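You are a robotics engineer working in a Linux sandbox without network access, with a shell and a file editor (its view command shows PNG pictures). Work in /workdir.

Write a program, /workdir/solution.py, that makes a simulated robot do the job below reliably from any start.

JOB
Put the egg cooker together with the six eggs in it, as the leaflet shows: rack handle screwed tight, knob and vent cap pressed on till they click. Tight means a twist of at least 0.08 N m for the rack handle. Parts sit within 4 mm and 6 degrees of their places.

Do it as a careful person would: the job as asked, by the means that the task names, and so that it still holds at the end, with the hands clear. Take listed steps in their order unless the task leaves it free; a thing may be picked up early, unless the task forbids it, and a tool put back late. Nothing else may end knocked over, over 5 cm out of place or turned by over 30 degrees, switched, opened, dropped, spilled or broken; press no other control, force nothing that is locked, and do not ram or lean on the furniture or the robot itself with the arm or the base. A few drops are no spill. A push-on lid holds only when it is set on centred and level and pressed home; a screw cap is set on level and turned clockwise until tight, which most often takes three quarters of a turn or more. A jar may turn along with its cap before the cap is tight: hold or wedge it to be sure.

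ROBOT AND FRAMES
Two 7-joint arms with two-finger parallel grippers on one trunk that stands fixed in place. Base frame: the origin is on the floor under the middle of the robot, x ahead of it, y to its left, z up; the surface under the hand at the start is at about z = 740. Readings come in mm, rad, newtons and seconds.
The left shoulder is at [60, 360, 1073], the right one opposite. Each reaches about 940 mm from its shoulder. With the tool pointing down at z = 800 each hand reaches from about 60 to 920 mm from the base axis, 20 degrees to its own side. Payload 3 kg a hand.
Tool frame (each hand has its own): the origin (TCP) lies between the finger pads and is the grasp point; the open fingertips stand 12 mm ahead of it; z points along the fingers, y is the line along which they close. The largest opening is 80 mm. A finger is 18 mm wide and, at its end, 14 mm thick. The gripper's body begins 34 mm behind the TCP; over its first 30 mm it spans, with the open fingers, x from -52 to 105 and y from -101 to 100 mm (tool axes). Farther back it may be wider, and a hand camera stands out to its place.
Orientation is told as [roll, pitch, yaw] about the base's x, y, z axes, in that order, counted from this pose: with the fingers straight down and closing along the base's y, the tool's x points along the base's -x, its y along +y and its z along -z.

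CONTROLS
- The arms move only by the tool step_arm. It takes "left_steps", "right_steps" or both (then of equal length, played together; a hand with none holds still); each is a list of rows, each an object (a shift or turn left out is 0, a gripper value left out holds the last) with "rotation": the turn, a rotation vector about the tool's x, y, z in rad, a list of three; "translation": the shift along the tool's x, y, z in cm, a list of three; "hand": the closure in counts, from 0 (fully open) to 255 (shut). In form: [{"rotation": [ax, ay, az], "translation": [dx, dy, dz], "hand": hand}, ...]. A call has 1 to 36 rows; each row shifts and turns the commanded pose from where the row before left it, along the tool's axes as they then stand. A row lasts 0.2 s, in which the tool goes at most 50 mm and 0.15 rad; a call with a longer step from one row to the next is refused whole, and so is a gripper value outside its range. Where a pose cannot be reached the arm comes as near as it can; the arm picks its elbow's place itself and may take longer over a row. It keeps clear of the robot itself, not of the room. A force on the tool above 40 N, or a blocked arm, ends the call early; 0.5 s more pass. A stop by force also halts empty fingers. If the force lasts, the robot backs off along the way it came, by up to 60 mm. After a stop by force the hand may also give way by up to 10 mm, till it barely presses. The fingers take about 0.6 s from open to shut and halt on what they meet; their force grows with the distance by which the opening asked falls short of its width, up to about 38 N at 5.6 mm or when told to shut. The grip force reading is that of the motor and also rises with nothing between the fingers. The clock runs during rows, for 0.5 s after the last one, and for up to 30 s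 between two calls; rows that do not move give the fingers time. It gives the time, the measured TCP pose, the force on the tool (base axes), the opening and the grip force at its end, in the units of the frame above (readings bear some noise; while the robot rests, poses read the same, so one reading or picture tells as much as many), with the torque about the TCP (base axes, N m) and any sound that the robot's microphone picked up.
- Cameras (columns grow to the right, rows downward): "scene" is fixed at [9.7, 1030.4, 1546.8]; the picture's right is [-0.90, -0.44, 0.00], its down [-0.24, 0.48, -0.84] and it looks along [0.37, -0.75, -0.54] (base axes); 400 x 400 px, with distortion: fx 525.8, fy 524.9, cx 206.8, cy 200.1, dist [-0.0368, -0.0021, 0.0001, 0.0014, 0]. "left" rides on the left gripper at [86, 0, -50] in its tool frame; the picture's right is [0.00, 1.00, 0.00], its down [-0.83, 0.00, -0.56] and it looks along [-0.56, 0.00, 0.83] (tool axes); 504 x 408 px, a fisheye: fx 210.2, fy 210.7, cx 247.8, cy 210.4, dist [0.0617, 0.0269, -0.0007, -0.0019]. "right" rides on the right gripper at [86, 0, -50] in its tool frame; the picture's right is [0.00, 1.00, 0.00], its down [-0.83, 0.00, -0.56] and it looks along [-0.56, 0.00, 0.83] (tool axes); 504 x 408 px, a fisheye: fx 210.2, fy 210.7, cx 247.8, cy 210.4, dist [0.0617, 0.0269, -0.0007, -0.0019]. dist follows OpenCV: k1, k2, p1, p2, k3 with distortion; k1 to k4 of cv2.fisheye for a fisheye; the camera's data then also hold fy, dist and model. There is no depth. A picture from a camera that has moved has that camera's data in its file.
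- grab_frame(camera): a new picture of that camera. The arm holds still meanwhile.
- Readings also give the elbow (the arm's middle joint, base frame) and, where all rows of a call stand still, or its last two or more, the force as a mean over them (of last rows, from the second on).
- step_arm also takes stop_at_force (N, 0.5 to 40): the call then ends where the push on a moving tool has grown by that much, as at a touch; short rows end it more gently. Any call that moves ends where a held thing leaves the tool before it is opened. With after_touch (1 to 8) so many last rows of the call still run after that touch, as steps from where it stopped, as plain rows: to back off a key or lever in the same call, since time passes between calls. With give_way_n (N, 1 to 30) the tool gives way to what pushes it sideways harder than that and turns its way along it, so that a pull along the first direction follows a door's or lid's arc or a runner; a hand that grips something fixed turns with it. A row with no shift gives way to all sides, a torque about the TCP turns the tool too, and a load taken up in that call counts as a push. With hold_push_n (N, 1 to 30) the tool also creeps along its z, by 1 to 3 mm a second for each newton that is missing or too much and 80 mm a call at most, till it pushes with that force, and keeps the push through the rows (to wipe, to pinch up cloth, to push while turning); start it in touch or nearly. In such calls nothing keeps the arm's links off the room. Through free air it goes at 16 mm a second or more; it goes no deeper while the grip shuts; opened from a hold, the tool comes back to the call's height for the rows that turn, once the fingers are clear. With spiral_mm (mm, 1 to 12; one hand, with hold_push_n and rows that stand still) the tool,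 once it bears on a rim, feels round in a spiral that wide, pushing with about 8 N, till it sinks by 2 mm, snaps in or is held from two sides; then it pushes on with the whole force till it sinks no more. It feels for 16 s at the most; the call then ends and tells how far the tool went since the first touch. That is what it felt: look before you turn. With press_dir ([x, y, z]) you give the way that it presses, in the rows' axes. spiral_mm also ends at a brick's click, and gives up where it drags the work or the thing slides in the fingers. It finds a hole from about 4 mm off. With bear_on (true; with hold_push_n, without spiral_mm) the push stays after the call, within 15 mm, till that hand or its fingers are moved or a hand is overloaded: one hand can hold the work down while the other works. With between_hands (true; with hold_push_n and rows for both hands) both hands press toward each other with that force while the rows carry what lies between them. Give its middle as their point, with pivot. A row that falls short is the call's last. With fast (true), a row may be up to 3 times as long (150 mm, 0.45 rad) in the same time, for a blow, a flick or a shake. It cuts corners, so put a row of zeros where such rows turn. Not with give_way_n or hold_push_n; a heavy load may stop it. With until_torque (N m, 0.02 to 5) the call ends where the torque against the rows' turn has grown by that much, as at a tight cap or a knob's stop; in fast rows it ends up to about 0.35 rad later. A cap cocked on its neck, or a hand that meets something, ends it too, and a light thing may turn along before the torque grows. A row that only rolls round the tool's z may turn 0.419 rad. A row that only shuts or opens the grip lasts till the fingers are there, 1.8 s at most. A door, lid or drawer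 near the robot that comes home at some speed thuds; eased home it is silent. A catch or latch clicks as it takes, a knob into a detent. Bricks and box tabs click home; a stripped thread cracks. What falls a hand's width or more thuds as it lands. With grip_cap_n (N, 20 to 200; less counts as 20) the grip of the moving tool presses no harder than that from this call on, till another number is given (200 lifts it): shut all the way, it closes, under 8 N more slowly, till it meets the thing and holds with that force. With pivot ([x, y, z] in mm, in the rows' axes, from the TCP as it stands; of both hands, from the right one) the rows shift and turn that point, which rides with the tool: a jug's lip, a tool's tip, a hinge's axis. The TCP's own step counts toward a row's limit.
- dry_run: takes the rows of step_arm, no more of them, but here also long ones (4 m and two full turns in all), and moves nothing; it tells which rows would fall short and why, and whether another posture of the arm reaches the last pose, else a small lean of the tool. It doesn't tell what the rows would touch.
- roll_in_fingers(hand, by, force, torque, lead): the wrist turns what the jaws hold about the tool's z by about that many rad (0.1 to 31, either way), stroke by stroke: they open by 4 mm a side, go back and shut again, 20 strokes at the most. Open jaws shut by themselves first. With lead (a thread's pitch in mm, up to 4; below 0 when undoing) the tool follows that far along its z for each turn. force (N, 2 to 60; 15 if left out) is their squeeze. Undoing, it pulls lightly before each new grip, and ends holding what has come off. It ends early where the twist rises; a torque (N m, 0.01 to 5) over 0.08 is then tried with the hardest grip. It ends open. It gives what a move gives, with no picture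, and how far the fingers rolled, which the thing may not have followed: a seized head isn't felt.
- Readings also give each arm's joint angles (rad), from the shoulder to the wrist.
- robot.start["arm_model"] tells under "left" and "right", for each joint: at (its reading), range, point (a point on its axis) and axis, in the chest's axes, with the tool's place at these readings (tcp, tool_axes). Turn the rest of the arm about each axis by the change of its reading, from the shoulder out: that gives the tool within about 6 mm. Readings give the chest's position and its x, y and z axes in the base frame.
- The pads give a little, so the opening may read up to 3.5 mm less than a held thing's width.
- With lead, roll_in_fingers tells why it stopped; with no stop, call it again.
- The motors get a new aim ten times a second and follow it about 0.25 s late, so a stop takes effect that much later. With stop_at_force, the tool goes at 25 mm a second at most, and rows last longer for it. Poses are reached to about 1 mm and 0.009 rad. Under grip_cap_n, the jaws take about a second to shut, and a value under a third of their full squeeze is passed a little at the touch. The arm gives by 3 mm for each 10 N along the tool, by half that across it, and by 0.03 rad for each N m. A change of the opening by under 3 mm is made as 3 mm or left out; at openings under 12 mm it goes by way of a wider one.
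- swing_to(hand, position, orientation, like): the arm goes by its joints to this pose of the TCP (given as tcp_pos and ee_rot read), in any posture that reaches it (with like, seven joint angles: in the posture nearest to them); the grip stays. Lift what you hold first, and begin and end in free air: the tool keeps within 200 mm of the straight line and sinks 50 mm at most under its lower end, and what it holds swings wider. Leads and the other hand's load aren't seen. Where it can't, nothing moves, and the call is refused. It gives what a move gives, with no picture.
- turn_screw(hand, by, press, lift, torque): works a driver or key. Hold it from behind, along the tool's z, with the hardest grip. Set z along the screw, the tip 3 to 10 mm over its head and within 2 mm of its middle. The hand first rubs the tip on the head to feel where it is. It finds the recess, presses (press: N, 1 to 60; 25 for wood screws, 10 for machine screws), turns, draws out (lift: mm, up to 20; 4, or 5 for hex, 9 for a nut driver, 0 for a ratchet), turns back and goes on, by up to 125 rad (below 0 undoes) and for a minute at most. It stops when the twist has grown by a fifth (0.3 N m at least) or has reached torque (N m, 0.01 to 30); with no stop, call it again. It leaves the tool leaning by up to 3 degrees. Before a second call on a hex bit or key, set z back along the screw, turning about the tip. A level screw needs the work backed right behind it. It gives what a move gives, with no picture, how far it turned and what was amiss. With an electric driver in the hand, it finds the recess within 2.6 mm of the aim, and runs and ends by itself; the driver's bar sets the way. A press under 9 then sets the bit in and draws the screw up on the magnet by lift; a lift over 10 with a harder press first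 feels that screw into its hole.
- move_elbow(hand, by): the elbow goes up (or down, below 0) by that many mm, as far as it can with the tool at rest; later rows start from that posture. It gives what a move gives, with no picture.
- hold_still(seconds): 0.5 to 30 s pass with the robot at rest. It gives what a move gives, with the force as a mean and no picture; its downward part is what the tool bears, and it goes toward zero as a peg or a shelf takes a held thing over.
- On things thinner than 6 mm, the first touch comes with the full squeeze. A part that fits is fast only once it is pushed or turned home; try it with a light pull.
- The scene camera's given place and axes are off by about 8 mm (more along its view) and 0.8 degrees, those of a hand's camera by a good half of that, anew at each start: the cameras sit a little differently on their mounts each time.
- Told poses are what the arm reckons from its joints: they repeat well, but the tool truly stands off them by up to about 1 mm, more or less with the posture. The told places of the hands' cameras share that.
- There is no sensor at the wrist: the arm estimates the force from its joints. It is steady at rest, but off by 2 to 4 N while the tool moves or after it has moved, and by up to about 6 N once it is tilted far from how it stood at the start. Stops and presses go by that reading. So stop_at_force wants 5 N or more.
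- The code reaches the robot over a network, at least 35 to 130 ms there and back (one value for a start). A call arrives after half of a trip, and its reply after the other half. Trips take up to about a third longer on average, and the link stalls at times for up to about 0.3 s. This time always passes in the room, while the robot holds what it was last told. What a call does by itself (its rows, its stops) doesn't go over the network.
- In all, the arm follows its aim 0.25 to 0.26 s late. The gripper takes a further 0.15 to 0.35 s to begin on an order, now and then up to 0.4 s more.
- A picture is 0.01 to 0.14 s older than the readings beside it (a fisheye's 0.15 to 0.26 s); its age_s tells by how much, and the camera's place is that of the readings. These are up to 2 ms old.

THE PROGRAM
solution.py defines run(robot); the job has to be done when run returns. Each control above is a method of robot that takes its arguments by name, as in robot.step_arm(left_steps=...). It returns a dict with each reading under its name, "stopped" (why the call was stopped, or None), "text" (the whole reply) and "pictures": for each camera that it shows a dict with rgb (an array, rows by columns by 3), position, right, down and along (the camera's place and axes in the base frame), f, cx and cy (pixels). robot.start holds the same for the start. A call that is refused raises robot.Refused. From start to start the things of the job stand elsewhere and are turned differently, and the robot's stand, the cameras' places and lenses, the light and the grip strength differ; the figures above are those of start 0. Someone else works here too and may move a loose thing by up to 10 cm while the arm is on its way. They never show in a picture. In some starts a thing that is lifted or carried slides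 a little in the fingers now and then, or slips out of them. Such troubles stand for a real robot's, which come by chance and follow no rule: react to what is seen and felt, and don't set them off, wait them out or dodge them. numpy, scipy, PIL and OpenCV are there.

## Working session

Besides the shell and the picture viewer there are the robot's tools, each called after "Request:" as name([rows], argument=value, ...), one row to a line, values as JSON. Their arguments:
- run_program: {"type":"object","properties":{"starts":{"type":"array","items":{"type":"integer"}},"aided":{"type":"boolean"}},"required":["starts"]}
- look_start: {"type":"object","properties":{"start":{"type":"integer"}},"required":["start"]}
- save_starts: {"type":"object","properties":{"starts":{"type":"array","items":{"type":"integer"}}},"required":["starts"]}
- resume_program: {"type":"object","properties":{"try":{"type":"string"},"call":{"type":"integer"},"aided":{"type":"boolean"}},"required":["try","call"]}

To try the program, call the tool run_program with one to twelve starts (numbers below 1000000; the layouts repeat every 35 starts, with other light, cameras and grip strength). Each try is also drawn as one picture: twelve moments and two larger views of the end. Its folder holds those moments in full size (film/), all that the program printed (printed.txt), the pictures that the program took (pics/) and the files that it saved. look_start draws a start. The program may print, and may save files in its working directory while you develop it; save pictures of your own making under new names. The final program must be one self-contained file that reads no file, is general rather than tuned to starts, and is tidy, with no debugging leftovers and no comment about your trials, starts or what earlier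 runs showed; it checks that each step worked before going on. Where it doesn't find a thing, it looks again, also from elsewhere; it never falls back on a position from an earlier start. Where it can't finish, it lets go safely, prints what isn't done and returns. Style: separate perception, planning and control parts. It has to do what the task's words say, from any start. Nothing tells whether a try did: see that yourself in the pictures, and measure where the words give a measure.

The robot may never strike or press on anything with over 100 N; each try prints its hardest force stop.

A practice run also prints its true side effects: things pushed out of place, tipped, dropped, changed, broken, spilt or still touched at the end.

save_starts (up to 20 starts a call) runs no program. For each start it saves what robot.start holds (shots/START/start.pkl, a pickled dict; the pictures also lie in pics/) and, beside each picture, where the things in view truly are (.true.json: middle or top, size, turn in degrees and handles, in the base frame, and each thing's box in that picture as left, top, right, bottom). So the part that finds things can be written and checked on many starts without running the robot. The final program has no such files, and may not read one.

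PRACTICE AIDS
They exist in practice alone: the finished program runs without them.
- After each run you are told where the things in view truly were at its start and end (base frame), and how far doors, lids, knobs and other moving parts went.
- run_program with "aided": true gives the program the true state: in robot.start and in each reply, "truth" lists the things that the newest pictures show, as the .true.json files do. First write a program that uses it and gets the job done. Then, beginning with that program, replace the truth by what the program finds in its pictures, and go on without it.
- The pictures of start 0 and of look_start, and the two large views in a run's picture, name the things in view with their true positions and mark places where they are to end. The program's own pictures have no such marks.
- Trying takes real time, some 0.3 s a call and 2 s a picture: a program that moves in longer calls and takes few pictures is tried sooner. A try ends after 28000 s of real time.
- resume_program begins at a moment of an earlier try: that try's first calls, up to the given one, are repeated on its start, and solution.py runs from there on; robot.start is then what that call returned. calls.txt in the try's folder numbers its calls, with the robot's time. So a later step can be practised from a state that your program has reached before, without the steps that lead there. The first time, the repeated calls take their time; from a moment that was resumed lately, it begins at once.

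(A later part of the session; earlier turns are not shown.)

```bash
cd /workdir; cat src/a_head.py src/b_geom.py src/c_parts.py
```

```text
"""Assembles the egg cooker as its leaflet shows.

Order of work: beaker and timer knob, rack, rack handle, six eggs, upper tier,
four poaching cups, lid, vent cap.  Lengths are in mm, angles in rad.

The file has five parts: geometry (poses and shapes), perception (finding parts
in the hand cameras' pictures), planning (reach and clearance), control (moving
one arm) and the job itself.
"""
import itertools
import math

import cv2
import numpy as np
from scipy import ndimage
from scipy.spatial.transform import Rotation


# =============================================================================
# Geometry
# =============================================================================

UP = np.array([0.0, 0.0, 1.0])


def unit(v):
    v = np.asarray(v, float)
    return v / (np.linalg.norm(v, axis=-1, keepdims=True) + 1e-12)


def turn(vector):
    """Rotation matrix of a rotation vector."""
    return cv2.Rodrigues(np.asarray(vector, float))[0]


def turn_vector(matrix):
    return Rotation.from_matrix(matrix).as_rotvec()


def about_z(angle):
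    return turn(UP * angle)


def swing_between(a, b):
    """The smallest rotation that takes direction a to direction b."""
    normal = np.cross(a, b)
    size = np.linalg.norm(normal)
    if size < 1e-9:
        normal = np.cross(a, [1.0, 0.0, 0.0] if abs(a[0]) < 0.9 else [0.0, 1.0, 0.0])
    return turn(unit(normal) * math.atan2(size, np.dot(a, b)))


def wrap(angle, period=2 * math.pi):
    return (angle + period / 2) % period - period / 2


class Pose:
    """A place and a rotation; a @ b chains two poses."""

    def __init__(self, p=(0.0, 0.0, 0.0), R=None):
        self.p = np.array(p, float)
        self.R = np.eye(3) if R is None else np.array(R, float)

    @staticmethod
    def flat(x, y, z, yaw=0.0):
        return Pose([x, y, z], about_z(yaw))

    def __matmul__(self, other):
        return Pose(self.p + self.R @ other.p, self.R @ other.R)

    def inverse(self):
        return Pose(-self.R.T @ self.p, self.R.T)

    def to_world(self, points):
        return np.asarray(points, float) @ self.R.T + self.p

    def to_local(self, points):
        return (np.asarray(points, float) - self.p) @ self.R

    def shifted(self, offset):
        return Pose(self.p + offset, self.R)

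    def raised(self, height):
        return self.shifted(UP * height)

    def turned(self, matrix, pivot):
        return Pose(pivot + matrix @ (self.p - pivot), matrix @ self.R)

    def angle_to(self, other):
        return np.linalg.norm(turn_vector(other.R @ self.R.T))

    @property
    def axis(self):
        return self.R[:, 2]

    @property
    def tilt(self):
        return math.acos(np.clip(self.R[2, 2], -1, 1))

    @property
    def yaw(self):
        return math.atan2(self.R[1, 0] - self.R[0, 1], self.R[0, 0] + self.R[1, 1])


# Colour cues, as weights on the logarithms of red, green and blue.  An edge's
# cue says in which way its inner side differs from its outer side.
ANY = np.zeros(3)
BRIGHT = np.array([1.0, 1.0, 1.0]) / 3
TEAL = np.array([-1.0, 0.7, 0.3])
RED = np.array([1.0, -1.0, 0.0])
PALE = np.array([-1.0, 0.0, 1.0])


class Loop:
    """A level edge with the form of a rounded rectangle or a circle."""

    def __init__(self, half, corner, z, cue, at=(0.0, 0.0), keep=None, spacing=4.0):
        hx, hy = (half, half) if np.isscalar(half) else half
        points, normals = [], []
        arc_count = max(4, round(corner * math.pi / 2 / spacing))
        for quarter, (sx, sy) in enumerate(((1, 1), (-1, 1), (-1, -1), (1, -1))):
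            angles = (quarter + (np.arange(arc_count) + 0.5) / arc_count) * math.pi / 2
            out = np.stack([np.cos(angles), np.sin(angles)], 1)
            centre = np.array([sx * (hx - corner), sy * (hy - corner)])
            points.append(centre + corner * out)
            normals.append(out)
            following = centre * ((-1, 1) if quarter % 2 == 0 else (1, -1))
            count = round(np.linalg.norm(following - centre) / spacing)
            side = np.array([-math.sin(quarter * math.pi / 2), math.cos(quarter * math.pi / 2)])
            shares = (np.arange(count)[:, None] + 0.5) / max(count, 1)
            points.append(centre + shares * (following - centre) + corner * side)
            normals.append(np.tile(side, (count, 1)))
        points, normals = np.concatenate(points) + at, np.concatenate(normals)
        if keep:
            normals, points = normals[keep(points)], points[keep(points)]
        self.points = np.column_stack([points, np.full(len(points), z)])
        self.normals = np.column_stack([normals, np.zeros(len(points))])
        self.z, self.cue = z, cue


def circle(radius, z, cue, at=(0.0, 0.0)):
    return Loop(radius, radius, z, cue, at, spacing=3.0)


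class Prism:
    """An upright solid on a rounded rectangle."""

    def __init__(self, half, corner, z0, z1, at=(0.0, 0.0)):
        self.half, self.corner, self.at = np.broadcast_to(half, 2), corner, np.array(at)
        self.z0, self.z1 = z0, z1

    def distance(self, points):
        q = np.abs(points[..., :2] - self.at) - self.half + self.corner
        side = (np.hypot(np.maximum(q[..., 0], 0), np.maximum(q[..., 1], 0))
                + np.minimum(q.max(-1), 0) - self.corner)
        end = np.maximum(self.z0 - points[..., 2], points[..., 2] - self.z1)
        return np.hypot(np.maximum(side, 0), np.maximum(end, 0)) + np.minimum(np.maximum(side, end), 0)

    def surface(self, spacing):
        """Points that cover the solid's skin."""
        levels = np.linspace(self.z0, self.z1, math.ceil((self.z1 - self.z0) / spacing) + 1)
        grids = [np.linspace(-h, h, math.ceil(2 * h / spacing) + 1) for h in self.half]
        x, y = (g.ravel() for g in np.meshgrid(*grids))
        rim = (np.abs(x) == self.half[0]) | (np.abs(y) == self.half[1])
        flat = np.column_stack([x, y])
        core = np.clip(flat, self.corner - self.half, self.half - self.corner)
        reach = np.linalg.norm(flat - core, axis=1, keepdims=True)
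        flat = core + unit(flat - core) * np.minimum(reach, self.corner) + self.at
        layers = [flat if z in (self.z0, self.z1) else flat[rim] for z in levels]
        return np.concatenate([np.column_stack([f, np.full(len(f), z)]) for f, z in zip(layers, levels)])


class Lathe:
    """A solid of revolution, from (radius, height) pairs that go upward."""

    def __init__(self, profile, cue=None, at=(0.0, 0.0)):
        self.profile = np.array([(0, profile[0][1]), *profile, (0, profile[-1][1])], float)
        self.cue, self.at = cue, np.array([*at, 0.0])
        self.steps = np.diff(self.profile, axis=0)
        self.faces = unit(self.steps[:, ::-1] * (1, -1))
        self.z0, self.z1 = self.profile[0, 1], self.profile[-1, 1]

    def radius_at(self, z):
        return np.interp(z, self.profile[1:-1, 1], self.profile[1:-1, 0], left=0, right=0)

    def distance(self, points):
        r = np.hypot(points[..., 0] - self.at[0], points[..., 1] - self.at[1])
        z = points[..., 2]
        nearest = np.full(r.shape, np.inf)
        for (r0, z0), (dr, dz) in zip(self.profile, self.steps):
            share = np.clip(((r - r0) * dr + (z - z0) * dz) / (dr * dr + dz * dz), 0, 1)
            nearest = np.minimum(nearest, (r - r0 - share * dr) ** 2 + (z - z0 - share * dz) ** 2)
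        return np.sqrt(nearest) * np.where(r < self.radius_at(z), -1, 1)

    def _along_profile(self, spacing):
        """Points on the profile and the profile's normals there."""
        counts = np.maximum(1, np.round(np.linalg.norm(self.steps, axis=1) / spacing)).astype(int)
        index = np.repeat(np.arange(len(counts)), counts)
        shares = np.concatenate([(np.arange(n) + 0.5) / n for n in counts])
        return self.profile[index] + shares[:, None] * self.steps[index], self.faces[index]

    def surface(self, spacing):
        rings = np.concatenate([self._along_profile(spacing)[0], self.profile])
        angles = [np.linspace(0, 2 * math.pi, math.ceil(2 * math.pi * r / spacing) + 1, endpoint=False)
                  for r, _ in rings]
        return self.at + np.concatenate([np.column_stack([r * np.cos(a), r * np.sin(a), np.full(len(a), z)])
                                         for (r, z), a in zip(rings, angles)])

    def outline(self, eye):
        """Points of the outline as seen from eye, with their outward normals."""
        eye = eye - self.at
        reach, bearing = math.hypot(eye[0], eye[1]) + 1e-6, math.atan2(eye[1], eye[0])
        rz, normal = self._along_profile(2.5)
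        cosine = (rz[:, 0] - normal[:, 1] * (eye[2] - rz[:, 1]) / np.maximum(normal[:, 0], 1e-6)) / reach
        seen = np.abs(cosine) < 0.98
        angles = bearing + np.concatenate([np.arccos(cosine[seen]), -np.arccos(cosine[seen])])
        rz, normal = np.tile(rz[seen], (2, 1)), np.tile(normal[seen], (2, 1))

        def revolve(pairs, angles):
            return np.column_stack([pairs[:, 0] * np.cos(angles), pairs[:, 0] * np.sin(angles), pairs[:, 1]])

        points, normals = [revolve(rz, angles)], [revolve(normal, angles)]
        for (r, z), below, above in zip(self.profile[1:-1], self.faces[:-1], self.faces[1:]):
            if below[0] * above[1] - below[1] * above[0] <= 0:
                continue
            angles = bearing + np.linspace(0, 2 * math.pi, max(12, round(2.5 * r)), endpoint=False)
            facing = [n[0] * (reach * np.cos(angles - bearing) - r) + n[1] * (eye[2] - z) for n in (below, above)]
            edge = facing[0] * facing[1] < 0
            blend = np.abs(facing[1][edge, None]) * below + np.abs(facing[0][edge, None]) * above
            points.append(revolve(np.tile((r, z), (edge.sum(), 1)), angles[edge]))
            normals.append(revolve(unit(blend), angles[edge]))
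        return np.concatenate(points) + self.at, np.concatenate(normals)


class Shape:
    """A part's solids, visible edges and colour; the origin is the middle of its foot."""

    def __init__(self, name, solids, loops=(), tint=(0, 0, 0), symmetry=0, tilts=(0,), bulk=()):
        self.name, self.solids, self.loops = name, solids, loops
        self.tint = np.array(tint)  # its colour against the table top's, as View.tints counts it
        self.symmetry = symmetry  # smallest turn that leaves it alike; 0 for a round part
        self.tilts = np.radians(tilts)  # tilts of its axis at which it can rest on the table
        self.skin = np.concatenate([s.surface(6.0) for s in solids])
        self.fine_skin = np.concatenate([s.surface(1.0) for s in (*solids, *bulk)]).astype(np.float32)
        self.height = max(s.z1 for s in solids)
        self.middle = UP * self.height / 2
        self.radius = np.hypot(self.skin[:, 0], self.skin[:, 1]).max()
        self.reach = np.linalg.norm(self.skin - self.middle, axis=1).max()

    def distance(self, points):
        return np.min([s.distance(points) for s in self.solids], axis=0)

    def resting(self, tilt):
        """Its pose at that tilt, counted from the point of the table under its middle."""
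        R = turn([0, tilt, 0])
        return Pose(-R @ self.middle - UP * ((self.skin - self.middle) @ R[2]).min(), R)

    def settled(self, pose, like):
        """The pose with the tilt and the height of another pose, and its own place and heading."""
        middle = pose.to_world(self.middle)
        heading = math.atan2(np.cross(like.axis, pose.axis)[2], like.axis[:2] @ pose.axis[:2]) * (like.tilt > 0.5)
        pose = pose.turned(swing_between(pose.axis, about_z(heading) @ like.axis), middle)
        return pose.raised(like.to_world(self.middle)[2] - middle[2])

    def alike_near(self, goal, pose):
        """The goal, turned about its axis as near to the pose as leaves the shape looking the same."""
        yaw = (goal.inverse() @ pose).yaw
        return goal @ Pose(R=about_z(yaw - wrap(yaw, self.symmetry) if self.symmetry else yaw))

    def edges(self, eye):
        """Edge points, their tangents, outward normals and cues, as seen from eye."""
        parts = [(l.points, np.cross(UP, l.normals), l.normals, l.cue) for l in self.loops if eye[2] > l.z]
        for solid in self.solids:
            if isinstance(solid, Lathe) and solid.cue is not None:
                points, normals = solid.outline(eye)
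                parts.append((points, unit(np.cross(normals, eye - points)), normals, solid.cue))
        if not parts:
            return (np.zeros((0, 3)),) * 4
        cues = np.concatenate([np.tile(part[3], (len(part[0]), 1)) for part in parts])
        return (*(np.concatenate([part[i] for part in parts]) for i in range(3)), cues)


class Part:
    """A shape at a pose in the base frame."""

    def __init__(self, shape, pose):
        self.shape, self.pose = shape, pose
        self.on = None  # the part that carries it, once it is in its seat

    @property
    def middle(self):
        return self.pose.to_world(self.shape.middle)

    def distance(self, points):
        """Distance of points from the part; only a lower bound for far points."""
        result = np.linalg.norm(points - self.middle, axis=-1) - self.shape.reach
        near = result < 30
        if near.any():
            result[near] = self.shape.distance(self.pose.to_local(points[near]))
        return result

# -----------------------------------------------------------------------------
# The cooker's parts and the hand.  A part's y axis runs along its long side;
# the base's control panel lies on its -x side.
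# -----------------------------------------------------------------------------

TABLE = 740.0
WELL, SHAFT = (-114.0, -40.0), (-111.0, 38.0)
EGG_HOLES = [(x, y) for y in (0, -60, 60) for x in (35, -35)]
CUP_HOLES = [(x, y) for x in (32.7, -32.7) for y in (-50, 50)]


def lip(z0, z1):
    """The low wall round the top of the base and of the tier."""
    return ([Prism((2, 82), 1, z0, z1, (x, 0)) for x in (-69, 69)]
            + [Prism((55, 2), 1, z0, z1, (0, y)) for y in (-96, 96)]
            + [Prism(3, 3, z0, z1, (x, y)) for x in (-63, 63) for y in (-90, 90)])


def egg_profile():
    angles = np.linspace(0.15, math.pi - 0.15, 15)
    return list(zip(21.6 * np.sin(angles) * (1 + 0.04 * np.cos(angles)), 28 - 28.4 * np.cos(angles)))


BASE = Shape(
    "base",
    [Prism((77, 104), 31, 0, 40.5), Prism((40, 74.5), 12.5, 0, 28, (-102.3, 0)), *lip(40, 56),
     Prism((5, 75), 1, 40, 47.5, (-72, 0)), Lathe([(2.8, 28), (2.8, 39)], -BRIGHT, SHAFT)],
    [Loop((66.6, 93.5), 20, 56, -BRIGHT), Loop((66.6, 93.5), 20, 40.7, BRIGHT),
     Loop((76.6, 103.4), 31, 47.6, BRIGHT + PALE / 2, keep=lambda p: p[:, 0] > -60),
     Loop((40, 74.1), 12.5, 28, BRIGHT + PALE / 2, (-101.6, 0), keep=lambda p: p[:, 0] < -84),
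     circle(16.5, 28, -BRIGHT, WELL)],
    tint=(-0.15, 0.29, 0.3), symmetry=2 * math.pi)
RACK = Shape(
    "rack",
    [Prism((65, 92), 18, 0, 15), Lathe([(7.8, 19), (7.8, 41)], -BRIGHT), Lathe([(3, 41), (3, 51)], -TEAL)],
    [Loop((64.7, 91.5), 18, 19.6, TEAL + BRIGHT), *(circle(18.5, 19.6, -BRIGHT, at) for at in EGG_HOLES),
     *(circle(16, 15, -TEAL, at) for at in EGG_HOLES)],
    tint=(-0.67, 0.29, -0.15), symmetry=math.pi, bulk=[Prism((65, 92), 18, 0, 19)])
TIER = Shape(
    "upper tier",
    [Prism((75, 102), 28, 0, 88), *lip(88, 96), Lathe([(7.8, 88), (7.8, 118)], -BRIGHT)],
    [Loop((66.2, 93.1), 20, 96, -BRIGHT), Loop((74.5, 101.4), 28, 88, BRIGHT),
     *(circle(24.9, 88, -BRIGHT, at) for at in CUP_HOLES)],
    tint=(-0.14, 0.2, 0.15), symmetry=math.pi)
LID = Shape(
    "lid",
    [Prism((75, 102), 28, 0, 20), Prism((69, 96), 22, 20, 34), Prism((61.5, 88.7), 14.5, 34, 46),
     Lathe([(15.8, 46.4), (12.8, 50), (11.8, 50.5), (11.8, 70.3), (5.8, 70.3), (5.8, 77)], -BRIGHT)],
    [Loop((61.1, 88.1), 14.5, 47.2, BRIGHT), Loop((74.6, 101.5), 28, 18, PALE / 2 + TEAL / 2)],
    tint=(-0.2, 0.27, 0.05), symmetry=math.pi)
CUP = Shape("poaching cup", [Lathe([(19.3, 0), (21.5, 13.5), (27.5, 13.5), (28.3, 32)], RED)], [circle(25.8, 32, -BRIGHT)],
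            tint=(0.39, -0.38, -0.6))
KNOB = Shape("timer knob", [Lathe([(14.5, 0), (13, 18)], -BRIGHT)], tint=(-0.15, 0.19, -0.75))
CAP = Shape("vent cap", [Lathe([(11.8, 0), (11.8, 12.4), (9.8, 14.7)], RED)], tint=(0.67, 0.13, -0.37))
BEAKER = Shape("water beaker", [Lathe([(12.6, 0), (17, 66)], ANY)],
               [circle(14.6, 66, -BRIGHT), circle(17.2, 66, BRIGHT)], tint=(-0.08, 0.14, -0.3))
EGG = Shape("egg", [Lathe(egg_profile(), ANY)], tint=(0.02, -0.04, -0.1), tilts=(0, 87))
HANDLE = Shape("rack handle", [Lathe([(8.1, 0), (6.2, 30.8), (13.7, 30.8), (13.7, 42), (11.6, 44)], ANY)],
               tint=(-0.68, 0.23, -0.35), tilts=(0, 78.5))
LEAFLET = Shape("leaflet", [Prism((153, 210), 1, 0, 2)],
                [Loop((148.5, 210), 1, 2, BRIGHT + PALE, (-4.5, 0), keep=lambda p: p[:, 0] > 85, spacing=6)],
                tint=(-0.16, 0.23, 0.25), symmetry=2 * math.pi, tilts=(60,))

# The hand in the tool's axes.
PALM = Prism((19, 101), 6, -60, -34)
HAND_BODY = [PALM, Prism((26, 102), 8, -106, -60), Prism((17, 18), 1, -80, -42, (-37, 0)),
             Prism((16, 18), 1, -82, -47, (89, 0)), Prism((26, 8), 1, -96, -68, (50, 0))]


def finger_solids(opening):
    sections = (((9, 7), 7, -8, 12), ((9.5, 7), 12, -19, -8), ((10.5, 10), 16, -34, -19))
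    return [Prism(half, 1, z0, z1, (0, side * (opening / 2 + out)))
            for side in (-1, 1) for half, out, z0, z1 in sections]
```

```bash
cd /workdir; cat src/d_see.py src/d_see2.py
```

```text
# =============================================================================
# Perception
# =============================================================================

class Mount:
    """How a hand's camera truly sits, as a correction in the hand's axes."""

    def __init__(self):
        self.error = np.zeros(6)
        self.table_tint = np.zeros(3, np.float32)  # the table top's colour, as this camera renders it


class View:
    """One picture of a hand's fisheye camera, with the hand's pose and opening."""

    def __init__(self, picture, hand, opening, mount):
        self.hand, self.opening, self.mount = hand, opening, mount
        self.image = cv2.GaussianBlur(picture["rgb"].astype(np.float32), (0, 0), 0.7)
        u, _, vt = np.linalg.svd(np.array([picture["right"], picture["down"], picture["along"]], float).T)
        self.told = Pose(picture["position"], u @ vt)
        self.focal = np.array([picture["f"], picture.get("fy", picture["f"])])
        self.centre = np.array([picture["cx"], picture["cy"]])
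        self.lens = np.array(picture["dist"], float)
        self.error = np.zeros(6)  # what this posture adds to the mount's error
        self.clear = self._clear_pixels()

    @property
    def camera(self):
        shift, tilt = self.mount.error.reshape(2, 3) @ self.hand.R.T + self.error.reshape(2, 3)
        return Pose(self.told.p + shift, turn(tilt) @ self.told.R)

    def faces(self, part):
        """Whether some of the part may be in the field of view, and near enough to be measured."""
        offset = self.told.to_local(part.middle)
        return np.linalg.norm(offset) < 480 + part.shape.reach and offset[2] > -0.3 * part.shape.reach

    def project(self, points):
        q = self.camera.to_local(points)
        r = np.hypot(q[..., 0], q[..., 1]) + 1e-9
        angle = np.minimum(np.arctan2(r, q[..., 2]), 1.5)
        a2, k = angle * angle, self.lens
        bent = angle * (1 + a2 * (k[0] + a2 * (k[1] + a2 * (k[2] + a2 * k[3]))))
        return q[..., :2] * (bent / r)[..., None] * self.focal + self.centre

    def _clear_pixels(self):
        """Pixels inside the lens's circle that the hand itself doesn't cover."""
        rows, columns = np.indices(self.image.shape[:2])
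        clear = (np.hypot(columns - self.centre[0], rows - self.centre[1]) < 1.18 * self.focal[0]).astype(np.uint8)
        for solid in finger_solids(self.opening):
            pixels = self.project(self.hand.to_world(solid.surface(8.0)))
            cv2.fillConvexPoly(clear, cv2.convexHull(np.round(pixels).astype(np.int32)), 0)
        palm = self.project(self.hand.to_world([(PALM.half[0], y, PALM.z1) for y in range(-100, 101, 10)]))
        clear[rows > np.interp(columns, *palm.T) - 8] = 0
        return cv2.erode(clear, np.ones((7, 7), np.uint8), borderValue=0).astype(np.float32)

    def sample(self, pixels, image=None):
        image = self.image if image is None else image
        flat = np.asarray(pixels, np.float32).reshape(-1, 2)
        padded = np.zeros((-(-max(len(flat), 1) // 1024) * 1024, 2), np.float32)
        padded[:len(flat)] = flat
        values = cv2.remap(image, padded.reshape(-1, 1024, 2), None, cv2.INTER_LINEAR)
        return values.reshape(len(padded), -1)[:len(flat)].reshape(np.shape(pixels)[:-1] + image.shape[2:])

    def tints(self, points):
        """Logarithms of red over green, blue over green and brightness, against the table top's."""
        logs = np.log(self.sample(self.project(points)) + 12)
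        return logs @ np.array([[1, 0, 1 / 3], [-1, -1, 1 / 3], [0, 1, 1 / 3]], np.float32) - self.mount.table_tint

    def sees(self, points, parts=()):
        """Which points are in the picture and hidden neither by the hand nor by the parts."""
        seen = self.sample(self.project(points), self.clear) > 0.99
        eye = self.camera.p
        for part in parts:
            rays = unit(eye - points)
            along = np.einsum("ij,ij->i", part.middle - points, rays)
            miss = np.linalg.norm(points + np.maximum(along, 0)[:, None] * rays - part.middle, axis=1)
            index = np.flatnonzero(seen & (miss < part.shape.reach))
            gone = np.maximum(2.0, along[index] - part.shape.reach)
            end = np.minimum(along[index] + part.shape.reach, np.linalg.norm(eye - points[index], axis=1))
            while len(index):
                gap = part.shape.distance(part.pose.to_local(points[index] + gone[:, None] * rays[index]))
                seen[index[gap < -0.6]] = False
                gone = gone + np.maximum(gap, 2.0)
                going = (gap >= -0.6) & (gone < end)
                index, gone, end = index[going], gone[going], end[going]
        return seen


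class EdgeMatch:
    """A part's edges in one view, each paired with the picture's nearest fitting edge."""

    def __init__(self, view, part, others, span):
        self.view, self.part = view, part
        pose = part.pose
        local, tangents, normals, cues = part.shape.edges(pose.to_local(view.camera.p))
        self.index = np.flatnonzero(view.sees(pose.to_world(local), [part, *others])) if len(local) else []
        self.local, self.count = local[self.index], len(self.index)
        if not self.count:
            return
        points = pose.to_world(self.local)
        pixels = view.project(points)
        slopes = np.stack([view.project(points + 0.1 * e) - pixels for e in np.eye(3)], -1) / 0.1
        along = np.einsum("nij,nj->ni", slopes, tangents[self.index] @ pose.R.T)
        outward = np.einsum("nij,nj->ni", slopes, normals[self.index] @ pose.R.T)
        self.across = unit(along)[:, ::-1] * (1, -1)
        self.across *= np.where(np.sum(self.across * outward, 1) < 0, -1, 1)[:, None]
        self.slope = np.einsum("ni,nij->nj", self.across, slopes)
        self.pixels, self.slopes, self.cues = pixels, slopes, cues[self.index]
        offset, self.strength = self._search(pixels, unit(along), self.cues, span)
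        self.found = pixels + offset[:, None] * self.across
        # Points closer together than the picture can resolve count for less.
        self.share = np.clip(np.linalg.norm(along, axis=1) * 3.5 / 4, 0.15, 1)

    def _search(self, pixels, along, cues, span):
        offsets = np.arange(-math.ceil(2 * span) - 3, math.ceil(2 * span) + 4) / 2
        line = pixels[:, None] + offsets[:, None] * self.across[:, None]
        colours = sum(self.view.sample(line + k * along[:, None]) for k in (-1.0, 0.0, 1.0)) / 3
        inner, outer = colours[:, :-4], colours[:, 4:]
        step = np.linalg.norm(inner - outer, axis=2)
        ratio = np.log((inner + 12) / (outer + 12))
        cued = np.where(cues.any(1)[:, None], np.einsum("nsc,nc->ns", ratio, cues), np.linalg.norm(ratio, axis=2))
        peak = (step[:, 1:-1] >= step[:, :-2]) & (step[:, 1:-1] >= step[:, 2:])
        strength = np.where(peak, np.clip(cued[:, 1:-1], 0, None), 0)
        best = np.argmax(np.sqrt(strength) * np.exp(-0.5 * (offsets[3:-3] / span) ** 2), axis=1)
        rows = np.arange(len(best))
        before, at, after = (step[rows, best + k] for k in range(3))
        fine = np.clip(0.25 * (before - after) / np.minimum(before - 2 * at + after, -1e-6), -0.25, 0.25)
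        strength = strength[rows, best]
        strength[self.view.sample(line[rows, best + 3], self.view.clear) < 0.99] = 0
        return offsets[3:-3][best] + fine, strength

    def votes(self, shifts):
        """How much edge the picture shows along the part's edges, for each of several shifts of the part."""
        pixels = self.pixels + np.einsum("nij,sj->sni", self.slopes, shifts)
        inner, outer = (self.view.sample(pixels + k * self.across) for k in (-1, 1))
        ratio = np.log((inner + 12) / (outer + 12))
        cued = np.where(self.cues.any(1), np.sum(ratio * self.cues, 2), np.linalg.norm(ratio, axis=2)).clip(0)
        return cued / (cued + 0.1) * (self.view.sample(pixels, self.view.clear) > 0.99) @ self.share

    def misses(self):
        """How far each found edge lies from the part's edge, in pixels."""
        return np.sum((self.found - self.view.project(self.part.pose.to_world(self.local))) * self.across, 1)

    def weights(self, tolerance):
        trust = np.clip((self.strength - 0.03) / 0.12, 0, 1)
        return self.share * trust / (1 + (self.misses() / tolerance) ** 2) ** 2

    def motion_slopes(self, pivot):
        """Change of the edges' pixel places with a shift of the part and a turn about pivot."""
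        return np.hstack([self.slope, np.cross(self.part.pose.to_world(self.local) - pivot, self.slope)])


def fit(views, parts, doubts, others=(), spans=(5, 3, 2), calibrate=False):
    """Shifts and turns the parts till their edges lie on the pictures' edges.

    A doubt is a 6 x 6 matrix whose columns are the shifts and turns that a part may plausibly be off by.
    With calibrate, the cameras' mounts are corrected as well.
    """
    mounts = list({id(view.mount): view.mount for view in views}.values()) if calibrate else []
    size = 6 * (len(parts) + len(mounts) + calibrate * len(views))
    taken = np.zeros(size)
    for span in spans:
        matches = [(i, j, EdgeMatch(view, part, [o for o in (*parts, *others) if o is not part], span))
                   for i, view in enumerate(views) for j, part in enumerate(parts) if view.faces(part)]
        for tolerance in (span, span / 2):
            normal, pull = np.eye(size), -taken
            for i, j, match in matches:
                if match.count < 4:
                    continue
                blocks, slopes = [j], [match.motion_slopes(parts[j].middle) @ doubts[j]]
                if calibrate:
                    view = views[i]
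                    moved = -match.motion_slopes(view.camera.p)
                    blocks += [len(parts) + mounts.index(view.mount), len(parts) + len(mounts) + i]
                    slopes += [moved @ doubt(*MOUNT_DOUBT, axes=view.hand.R), moved @ doubt(*POSTURE_DOUBT)]
                index = (6 * np.array(blocks)[:, None] + np.arange(6)).ravel()
                slopes, weights = np.hstack(slopes), match.weights(tolerance) / 0.7 ** 2
                normal[np.ix_(index, index)] += slopes.T @ (slopes * weights[:, None])
                pull[index] += slopes.T @ (weights * match.misses())
            step = np.linalg.solve(normal, pull)
            taken += step
            steps = iter(step.reshape(-1, 6))
            for part, matrix in zip(parts, doubts):
                change = matrix @ next(steps)
                part.pose = part.pose.turned(turn(change[3:]), part.middle).shifted(change[:3])
            for mount in mounts:
                mount.error += doubt(*MOUNT_DOUBT) @ next(steps)
            for view, change in zip(views, steps):
                view.error += doubt(*POSTURE_DOUBT) @ change
    return normal


def doubt(shift, angle, axes=np.eye(3)):
    """How far a pose may be off along and about the given axes."""
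    matrix = np.zeros((6, 6))
    matrix[:3, :3], matrix[3:, 3:] = axes * shift, axes * angle
    return matrix


MOUNT_DOUBT, POSTURE_DOUBT = (5.0, 0.007), (0.5, 0.0015)
```

```bash
cd /workdir; cat src/d_see3.py src/d_see4.py
```

```text
def learn_table_tint(views):
    """Takes the commonest yellowish colour of the work area as the table top's."""
    grid = np.mgrid[400:800:8, -450:350:8, TABLE:TABLE + 1].reshape(3, -1).T
    tints = np.concatenate([view.tints(grid[view.sees(grid)]) for view in views])
    mode = np.median(tints[tints[:, 1] < np.median(tints[:, 1])], axis=0)
    for _ in range(10):
        mode = np.average(tints, 0, np.exp(-0.5 * np.sum(((tints - mode) / (0.04, 0.07, 0.3)) ** 2, 1)))
    views[0].mount.table_tint += mode


def likeness(tints, shape, shaded=False):
    """How well colours suit a shape, from 0 to 1; in the hand's shade they are darker and duller."""
    spread = np.array([0.08, 0.1, 0.35]) + 0.3 * np.abs(shape.tint)
    return np.exp(-0.5 * np.sum(((tints - shape.tint) / (spread * (1.5, 2.5, 4) if shaded else spread)) ** 2, -1))


def colour_of(views, part, others):
    """The part's usual tint in the pictures, taken well inside its outline."""
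    skin = part.pose.to_world(part.shape.skin[::1 + len(part.shape.skin) // 300])
    inside = skin + 3 * unit(part.middle - skin)
    tints = np.concatenate([view.tints(inside[view.sees(skin, [part, *others])]) for view in views])
    return np.median(tints, axis=0) if len(tints) else part.shape.tint


def edge_support(views, part, others):
    """How much of the part's edges the pictures show, all round it, from 0 to 1; None if it is hidden."""
    matched, expected = np.zeros(6), np.zeros(6)
    for match in (EdgeMatch(view, part, others, 2.5) for view in views if view.faces(part)):
        if match.count:
            sector = (np.arctan2(match.slope[:, 1], match.slope[:, 0]) * 3 / math.pi % 6).astype(int) % 6
            tolerance = np.maximum(1.5, 1.2 * np.linalg.norm(match.slope, axis=1))
            matched += np.bincount(sector, match.weights(tolerance), 6)
            expected += np.bincount(sector, match.share, 6)
    if expected.sum() < 4:
        return None
    return np.average(np.sqrt(matched / (expected + 1e-6)), weights=np.minimum(expected, 2)) ** 2


def support(views, part, others, shaded=False):
    """How well edges and colours bear out that the part is at its pose, from 0 to 1; None if it is hidden."""
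    edges = edge_support(views, part, others)
    if edges is None:
        return None
    colour = likeness(colour_of(views, part, others), part.shape, shaded) ** 0.5
    return edges * colour * (roundness(views, part, others) if part.shape is EGG and not shaded else 1)


def roundness(views, egg, others):
    """Whether the egg's place is shaded like a ball lit from above, from 0 to 1."""
    points = egg.pose.to_world(EGG.skin)
    normals = unit((EGG.skin - EGG.middle) * (1, 1, 0.57)) @ egg.pose.R.T
    scores = []
    for view in views:
        seen = view.sees(points, others) & (np.sum(normals * unit(view.camera.p - points), 1) > 0.35)
        if seen.sum() > 30:
            terms = np.column_stack([normals[seen], np.ones(seen.sum())])
            brightness = view.tints(points[seen])[:, 2]
            light = np.linalg.lstsq(terms, brightness, rcond=None)[0]
            scores.append(np.clip(light[2] / (0.15 + 3 * np.std(brightness - terms @ light)), 0, 1))
    return np.median(scores) if scores else 0.5


def snap(views, part, others, reach, axes=np.eye(3)[:2]):
    """Shifts the part, by up to reach along two axes, to where its edges fit the pictures best."""
    steps = np.mgrid[-12:13, -12:13].reshape(2, -1).T / 12
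    steps = steps[np.linalg.norm(steps, axis=1) <= 1]
    matches = [EdgeMatch(view, part, others, 1) for view in views if view.faces(part)]
    votes = sum(match.votes(reach * steps @ axes) for match in matches if match.count)
    votes = votes * (1 - 0.1 * np.sum(steps ** 2, 1)) - 1e-6 * np.sum(steps ** 2, 1)
    part.pose = part.pose.shifted(reach * steps[np.argmax(votes)] @ axes)


class TopView:
    """Pictures laid over each other as if seen from straight above, for finding parts on the table."""

    def __init__(self, views, low, high, cell, blur=1.0):
        self.views, self.cell, self.blur = views, cell, blur
        self.xy = np.dstack(np.mgrid[low[0]:high[0]:cell, low[1]:high[1]:cell])
        self._levels, self._edge_maps = {}, {}

    def level(self, z):
        """Each view's weight and tints for the cells of a level plane."""
        if z not in self._levels:
            points = np.dstack([self.xy, np.full(self.xy.shape[:2], TABLE + z)])
            weights, tints = [], []
            for view in self.views:
                clear = cv2.erode(view.sample(view.project(points), view.clear), np.ones((5, 5)))
                weights.append((clear > 0.99) * unit(view.camera.p - points)[..., 2].astype(np.float32) ** 8)
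                tints.append(view.tints(points))
            self._levels[z] = np.array(weights) / (np.sum(weights, 0) + 0.01), np.array(tints)
        return self._levels[z]

    def edge_maps(self, z, cue):
        """Two maps of the edges at a height: their direction, or its double if the cue has no sign."""
        if (z, *cue) not in self._edge_maps:
            total = 0
            to_logs = np.array([[2, -1, -1], [-1, -1, 2], [3, 3, 3]], np.float32) / 3
            for weight, tints in zip(*self.level(z)):
                logs = cv2.GaussianBlur(tints @ to_logs, (0, 0), self.blur)
                dx, dy = np.gradient(logs @ cue.astype(np.float32) if cue.any() else logs, axis=(0, 1))
                if cue.any():
                    maps = -np.array([dx, dy]) / (np.hypot(dx, dy) + 0.04 / self.blur)
                else:
                    xx, xy, yy = (np.sum(a * b, -1) for a, b in ((dx, dx), (dx, dy), (dy, dy)))
                    maps = np.array([xx - yy, 2 * xy]) / (xx + yy + (0.04 / self.blur) ** 2)
                total = total + weight * maps
            self._edge_maps[(z, *cue)] = total
        return self._edge_maps[(z, *cue)]

    def _gather(self, image, offsets, factors):
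        """For each cell, the sum of the image's values at the offsets from it, times the factors."""
        cells = np.round(offsets[:, :2] / self.cell).astype(int)
        size = np.abs(cells).max()
        kernel = np.zeros((2 * size + 1,) * 2, np.float32)
        np.add.at(kernel, tuple((cells + size).T), factors)
        return cv2.filter2D(image, -1, kernel, borderType=cv2.BORDER_CONSTANT)

    def places(self, shape, tilt, count, others=(), floor=0):
        """The likeliest poses for a shape that rests at that tilt and height, clear of the others."""
        rest = shape.resting(tilt).raised(floor)
        points, _, normals, cues = shape.edges(rest.to_local(UP * 3000))
        points, normals = rest.to_world(points), normals @ rest.R.T
        skin = rest.to_world(shape.skin)

        def in_sight(places):
            above = places[:, None] + UP * np.arange(3.0, 2 * shape.reach, 3)[:, None]
            return shape.distance(rest.to_local(above)).min(1) > -0.6

        kept = in_sight(points)
        points, normals, cues = points[kept], unit(normals[kept] * (1, 1, 0)), cues[kept]
        if shape is EGG:  # its top is brighter than its flank, which shows even where its outline doesn't
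            points = np.concatenate([points, points * (0.7, 0.7, 1) + 17 * UP])
            normals, cues = np.tile(normals, (2, 1)), np.concatenate([cues, cues + BRIGHT])
        skin = skin[skin[:, 2] < points[:, 2].max() + 20]
        skin = skin[::1 + len(skin) // 400]
        skin = skin[in_sight(skin)]
        step = 10
        groups = np.column_stack([np.round(points[:, 2] / step) * step, cues])
        weights, tints = self.level(round(np.median(skin[:, 2]) / step) * step)
        colour = np.sum(weights * likeness(tints, shape), 0).astype(np.float32)
        sweep = shape.symmetry or (2 * math.pi if math.sin(tilt) > 0.1 else 0)
        yaws = np.linspace(0, sweep, 1 + round(sweep * shape.reach / (2.5 * self.cell * self.blur)), endpoint=False)
        scores = []
        for yaw in yaws:
            R = about_z(yaw)
            angles = np.arctan2(normals[:, 1], normals[:, 0]) + yaw
            edges = 0
            for group in np.unique(groups, axis=0):
                mine = (groups == group).all(1)
                angle = angles[mine] * (1 if group[1:].any() else 2)
                for image, factors in zip(self.edge_maps(group[0], group[1:]), (np.cos(angle), np.sin(angle))):
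                    edges = edges + self._gather(image, points[mine] @ R.T, factors / len(points))
            scores.append(np.maximum(edges, 0) * self._gather(colour, skin @ R.T, 1 / len(skin)))
        score, yaw = np.max(scores, 0), yaws[np.argmax(scores, 0)]
        middles = np.dstack([self.xy, np.full(score.shape, TABLE + rest.to_world(shape.middle)[2])])
        peaks = (score == ndimage.maximum_filter(score, round(24 / self.cell))) & (score > 0.01)
        for other in others:
            peaks[peaks] = other.distance(middles[peaks]) > 4
        order = np.argsort(-score[peaks])[:count]
        return [Pose.flat(*xy, TABLE, angle) @ rest for xy, angle in zip(self.xy[peaks][order], yaw[peaks][order])]


def sliding(shape, slack, rise=0):
    """The doubt of a part that may be shifted and turned on what it rests on."""
    return doubt([slack, slack, rise], [0, 0, slack / shape.reach])


def on_table(shape, slack):
    """The doubt of a part on the table; an egg may stand a little higher, in its tray."""
    return sliding(shape, slack, 2.5 if shape is EGG else 0)


def search(top, shape, others, count=1, floor=0):
    """The best supported finds of a shape among the others, as (support, part), the best first."""
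    finds = []
    for tilt in shape.tilts:
        for pose in top.places(shape, tilt, count + 3, others, floor):
            part = Part(shape, pose)
            views = sorted((view for view in top.views if view.sees(part.middle[None])[0]),
                           key=lambda view: -unit(view.camera.p - part.middle)[2])[:5]
            snap(views, part, others, 4 * top.cell)
            fit(views, [part], [on_table(shape, 2 * top.cell)], others, (3, 2, 2))
            finds.append((support(views, part, others) or 0, part))
    best = []
    for score, part in sorted(finds, key=lambda find: -find[0]):
        if all(other.distance(part.middle[None])[0] > 4 for other in [*others, *(p for _, p in best)]):
            best.append((score, part))
    return best


def map_table(views, parts, cells):
    """Which cells of the table's plane belong to the table, and which of them hold some other, low thing."""
    points = np.column_stack([cells.reshape(-1, 2), np.full(cells.size // 2, TABLE + 8)])
    bare, cluttered = np.zeros(len(points)), np.zeros(len(points))
    for view in views:
        weight = unit(view.camera.p - points)[:, 2] ** 8
        near = np.flatnonzero(weight > 0.02)
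        near = near[view.sees(points[near], parts)]
        tints = view.tints(points[near])
        wooden = np.sum((tints[:, :2] / (0.11, 0.17)) ** 2, 1) < 1
        lit = tints[:, 2] > -1.1
        bare[near] += weight[near] * (wooden & lit)
        cluttered[near] += weight[near] * (~wooden & lit)
    bare, cluttered = (a.reshape(cells.shape[:2]) for a in (bare > cluttered, cluttered > 2 * bare))
    labels, _ = ndimage.label(ndimage.binary_opening(bare, np.ones((3, 3))))
    largest = np.argwhere(labels == 1 + np.argmax(np.bincount(labels.ravel())[1:]))
    table = cv2.fillConvexPoly(np.zeros(bare.shape, np.uint8), cv2.convexHull(largest[:, ::-1].astype(np.int32)), 1) > 0
    return table, ndimage.binary_opening(cluttered & ndimage.binary_erosion(table, iterations=5), np.ones((4, 4)))


COUNTS = {RACK: 1, BASE: 1, TIER: 1, LID: 1, CUP: 4, BEAKER: 1, HANDLE: 1, KNOB: 1, CAP: 1, EGG: 6}
WORK_AREA = (180, -600), (1000, 560)
SURE, LIKELY = 0.42, 0.25  # support from which a find is believed: at once, and after a closer look


class Scene:
    """What is known to be on the table."""

    def __init__(self):
        self.parts = []
        self.table = self.clutter = None

    def of(self, shape):
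        return [part for part in self.parts if part.shape is shape]

    def loose(self):
        """The parts that still lie about."""
        return [part for part in self.parts if part.shape in COUNTS and part.shape is not BASE and not part.on]

    def others(self, *parts):
        return [other for other in self.parts if other not in parts]

    def missing(self):
        return [shape for shape, count in COUNTS.items() if len(self.of(shape)) < count]

    def move(self, part, pose):
        """Notes a part's new pose; what it carries goes along."""
        for rider in self.parts:
            if rider.on is part:
                self.move(rider, pose @ part.pose.inverse() @ rider.pose)
        part.pose = pose

    def calibrate(self, views):
        """Learns the cameras' colours and mounts from the large parts, wherever they stand."""
        for mount in {id(view.mount): view.mount for view in views}.values():
            learn_table_tint([view for view in views if view.mount is mount])
        top, parts = TopView(views, *WORK_AREA, 5), []
        for shape in (RACK, BASE, TIER, LID, CUP):
            parts += [Part(shape, pose) for pose in top.places(shape, 0, COUNTS[shape], parts)]
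        fit(views, parts, [on_table(part.shape, 8) for part in parts], spans=(10, 8, 6, 4, 3, 2), calibrate=True)
        self.parts = [part for part in parts if (support(views, part, parts) or 0) > 0.3]

    def add_leaflet(self, views):
        """The leaflet stands behind the parts, and is in the way of the hands there."""
        nearest = np.median([part.middle[0] for part in self.parts]) + 50
        finds = search(TopView(views, (nearest, WORK_AREA[0][1]), (1250, WORK_AREA[1][1]), 5), LEAFLET, self.parts)
        log('leaflet', [(round(s, 2), p.middle.round()) for s, p in finds[:2]])  #DEV
        self.parts += [part for _, part in finds[:1]]

    def complete(self, views, needed):
        """Adds missing parts whose support is as needed; returns places that deserve a closer look."""
        top, hints = TopView(views, *WORK_AREA, 2.5), []
        for shape in self.missing():
            wanted = COUNTS[shape] - len(self.of(shape))
            for score, part in search(top, shape, self.parts, wanted)[:wanted]:
                log('find', shape.name, round(score, 2), part.middle.round(1), round(part.pose.tilt, 2))  #DEV
                if score > needed:
                    self.parts.append(part)
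                elif score > 0.1:
                    hints.append(part.middle)
        return hints

    def locate(self, views, part, doubts, reach=10, axes=np.eye(3)[:2]):
        """Corrects a part's pose from close pictures; tells whether they show it there, or None if it is hidden."""
        found, others = Part(part.shape, part.pose), self.others(part)
        if reach:
            snap(views, found, others, reach, axes)
        fit(views, [found], [doubts], others, (4, 3, 2))
        score = support(views, found, others, shaded=True)
        log('  locate', part.shape.name, score and round(score, 2), (found.middle - part.middle).round(1), np.degrees(turn_vector(found.pose.R @ part.pose.R.T)).round(1))  #DEV
        if score is None:
            return None
        if score < (0.28 if part.shape.loops else 0.42):
            return False
        self.move(part, found.pose)
        return True

    def review(self, views):
        """Forgets loose parts that new pictures no longer show at their places."""
        self.follow_cooker(views)
        for part in self.loose():
            above = [view for view in views
                     if unit(view.camera.p - part.middle)[2] > 0.8 and view.sees(part.middle[None])[0]]
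            if above and self.locate(above, part, sliding(part.shape, 2), 6) is False:
                self.parts.remove(part)

    def follow_cooker(self, views):
        """Finds the cooker anew, by its uppermost large part, if it has been shifted."""
        for base in self.of(BASE):
            top = max((part for part in self.parts if part.shape.symmetry and (part.on or part is base)),
                      key=lambda part: part.pose.p[2])
            if self.locate(views, base, sliding(BASE, 3)) is not False:
                return
            area = TopView(views, top.pose.p[:2] - 260, top.pose.p[:2] + 260, 5)
            for score, find in search(area, top.shape, self.loose(), floor=top.pose.p[2] - TABLE)[:1]:
                if score > SURE:
                    self.move(base, top.shape.alike_near(find.pose, top.pose) @ top.pose.inverse() @ base.pose)
```

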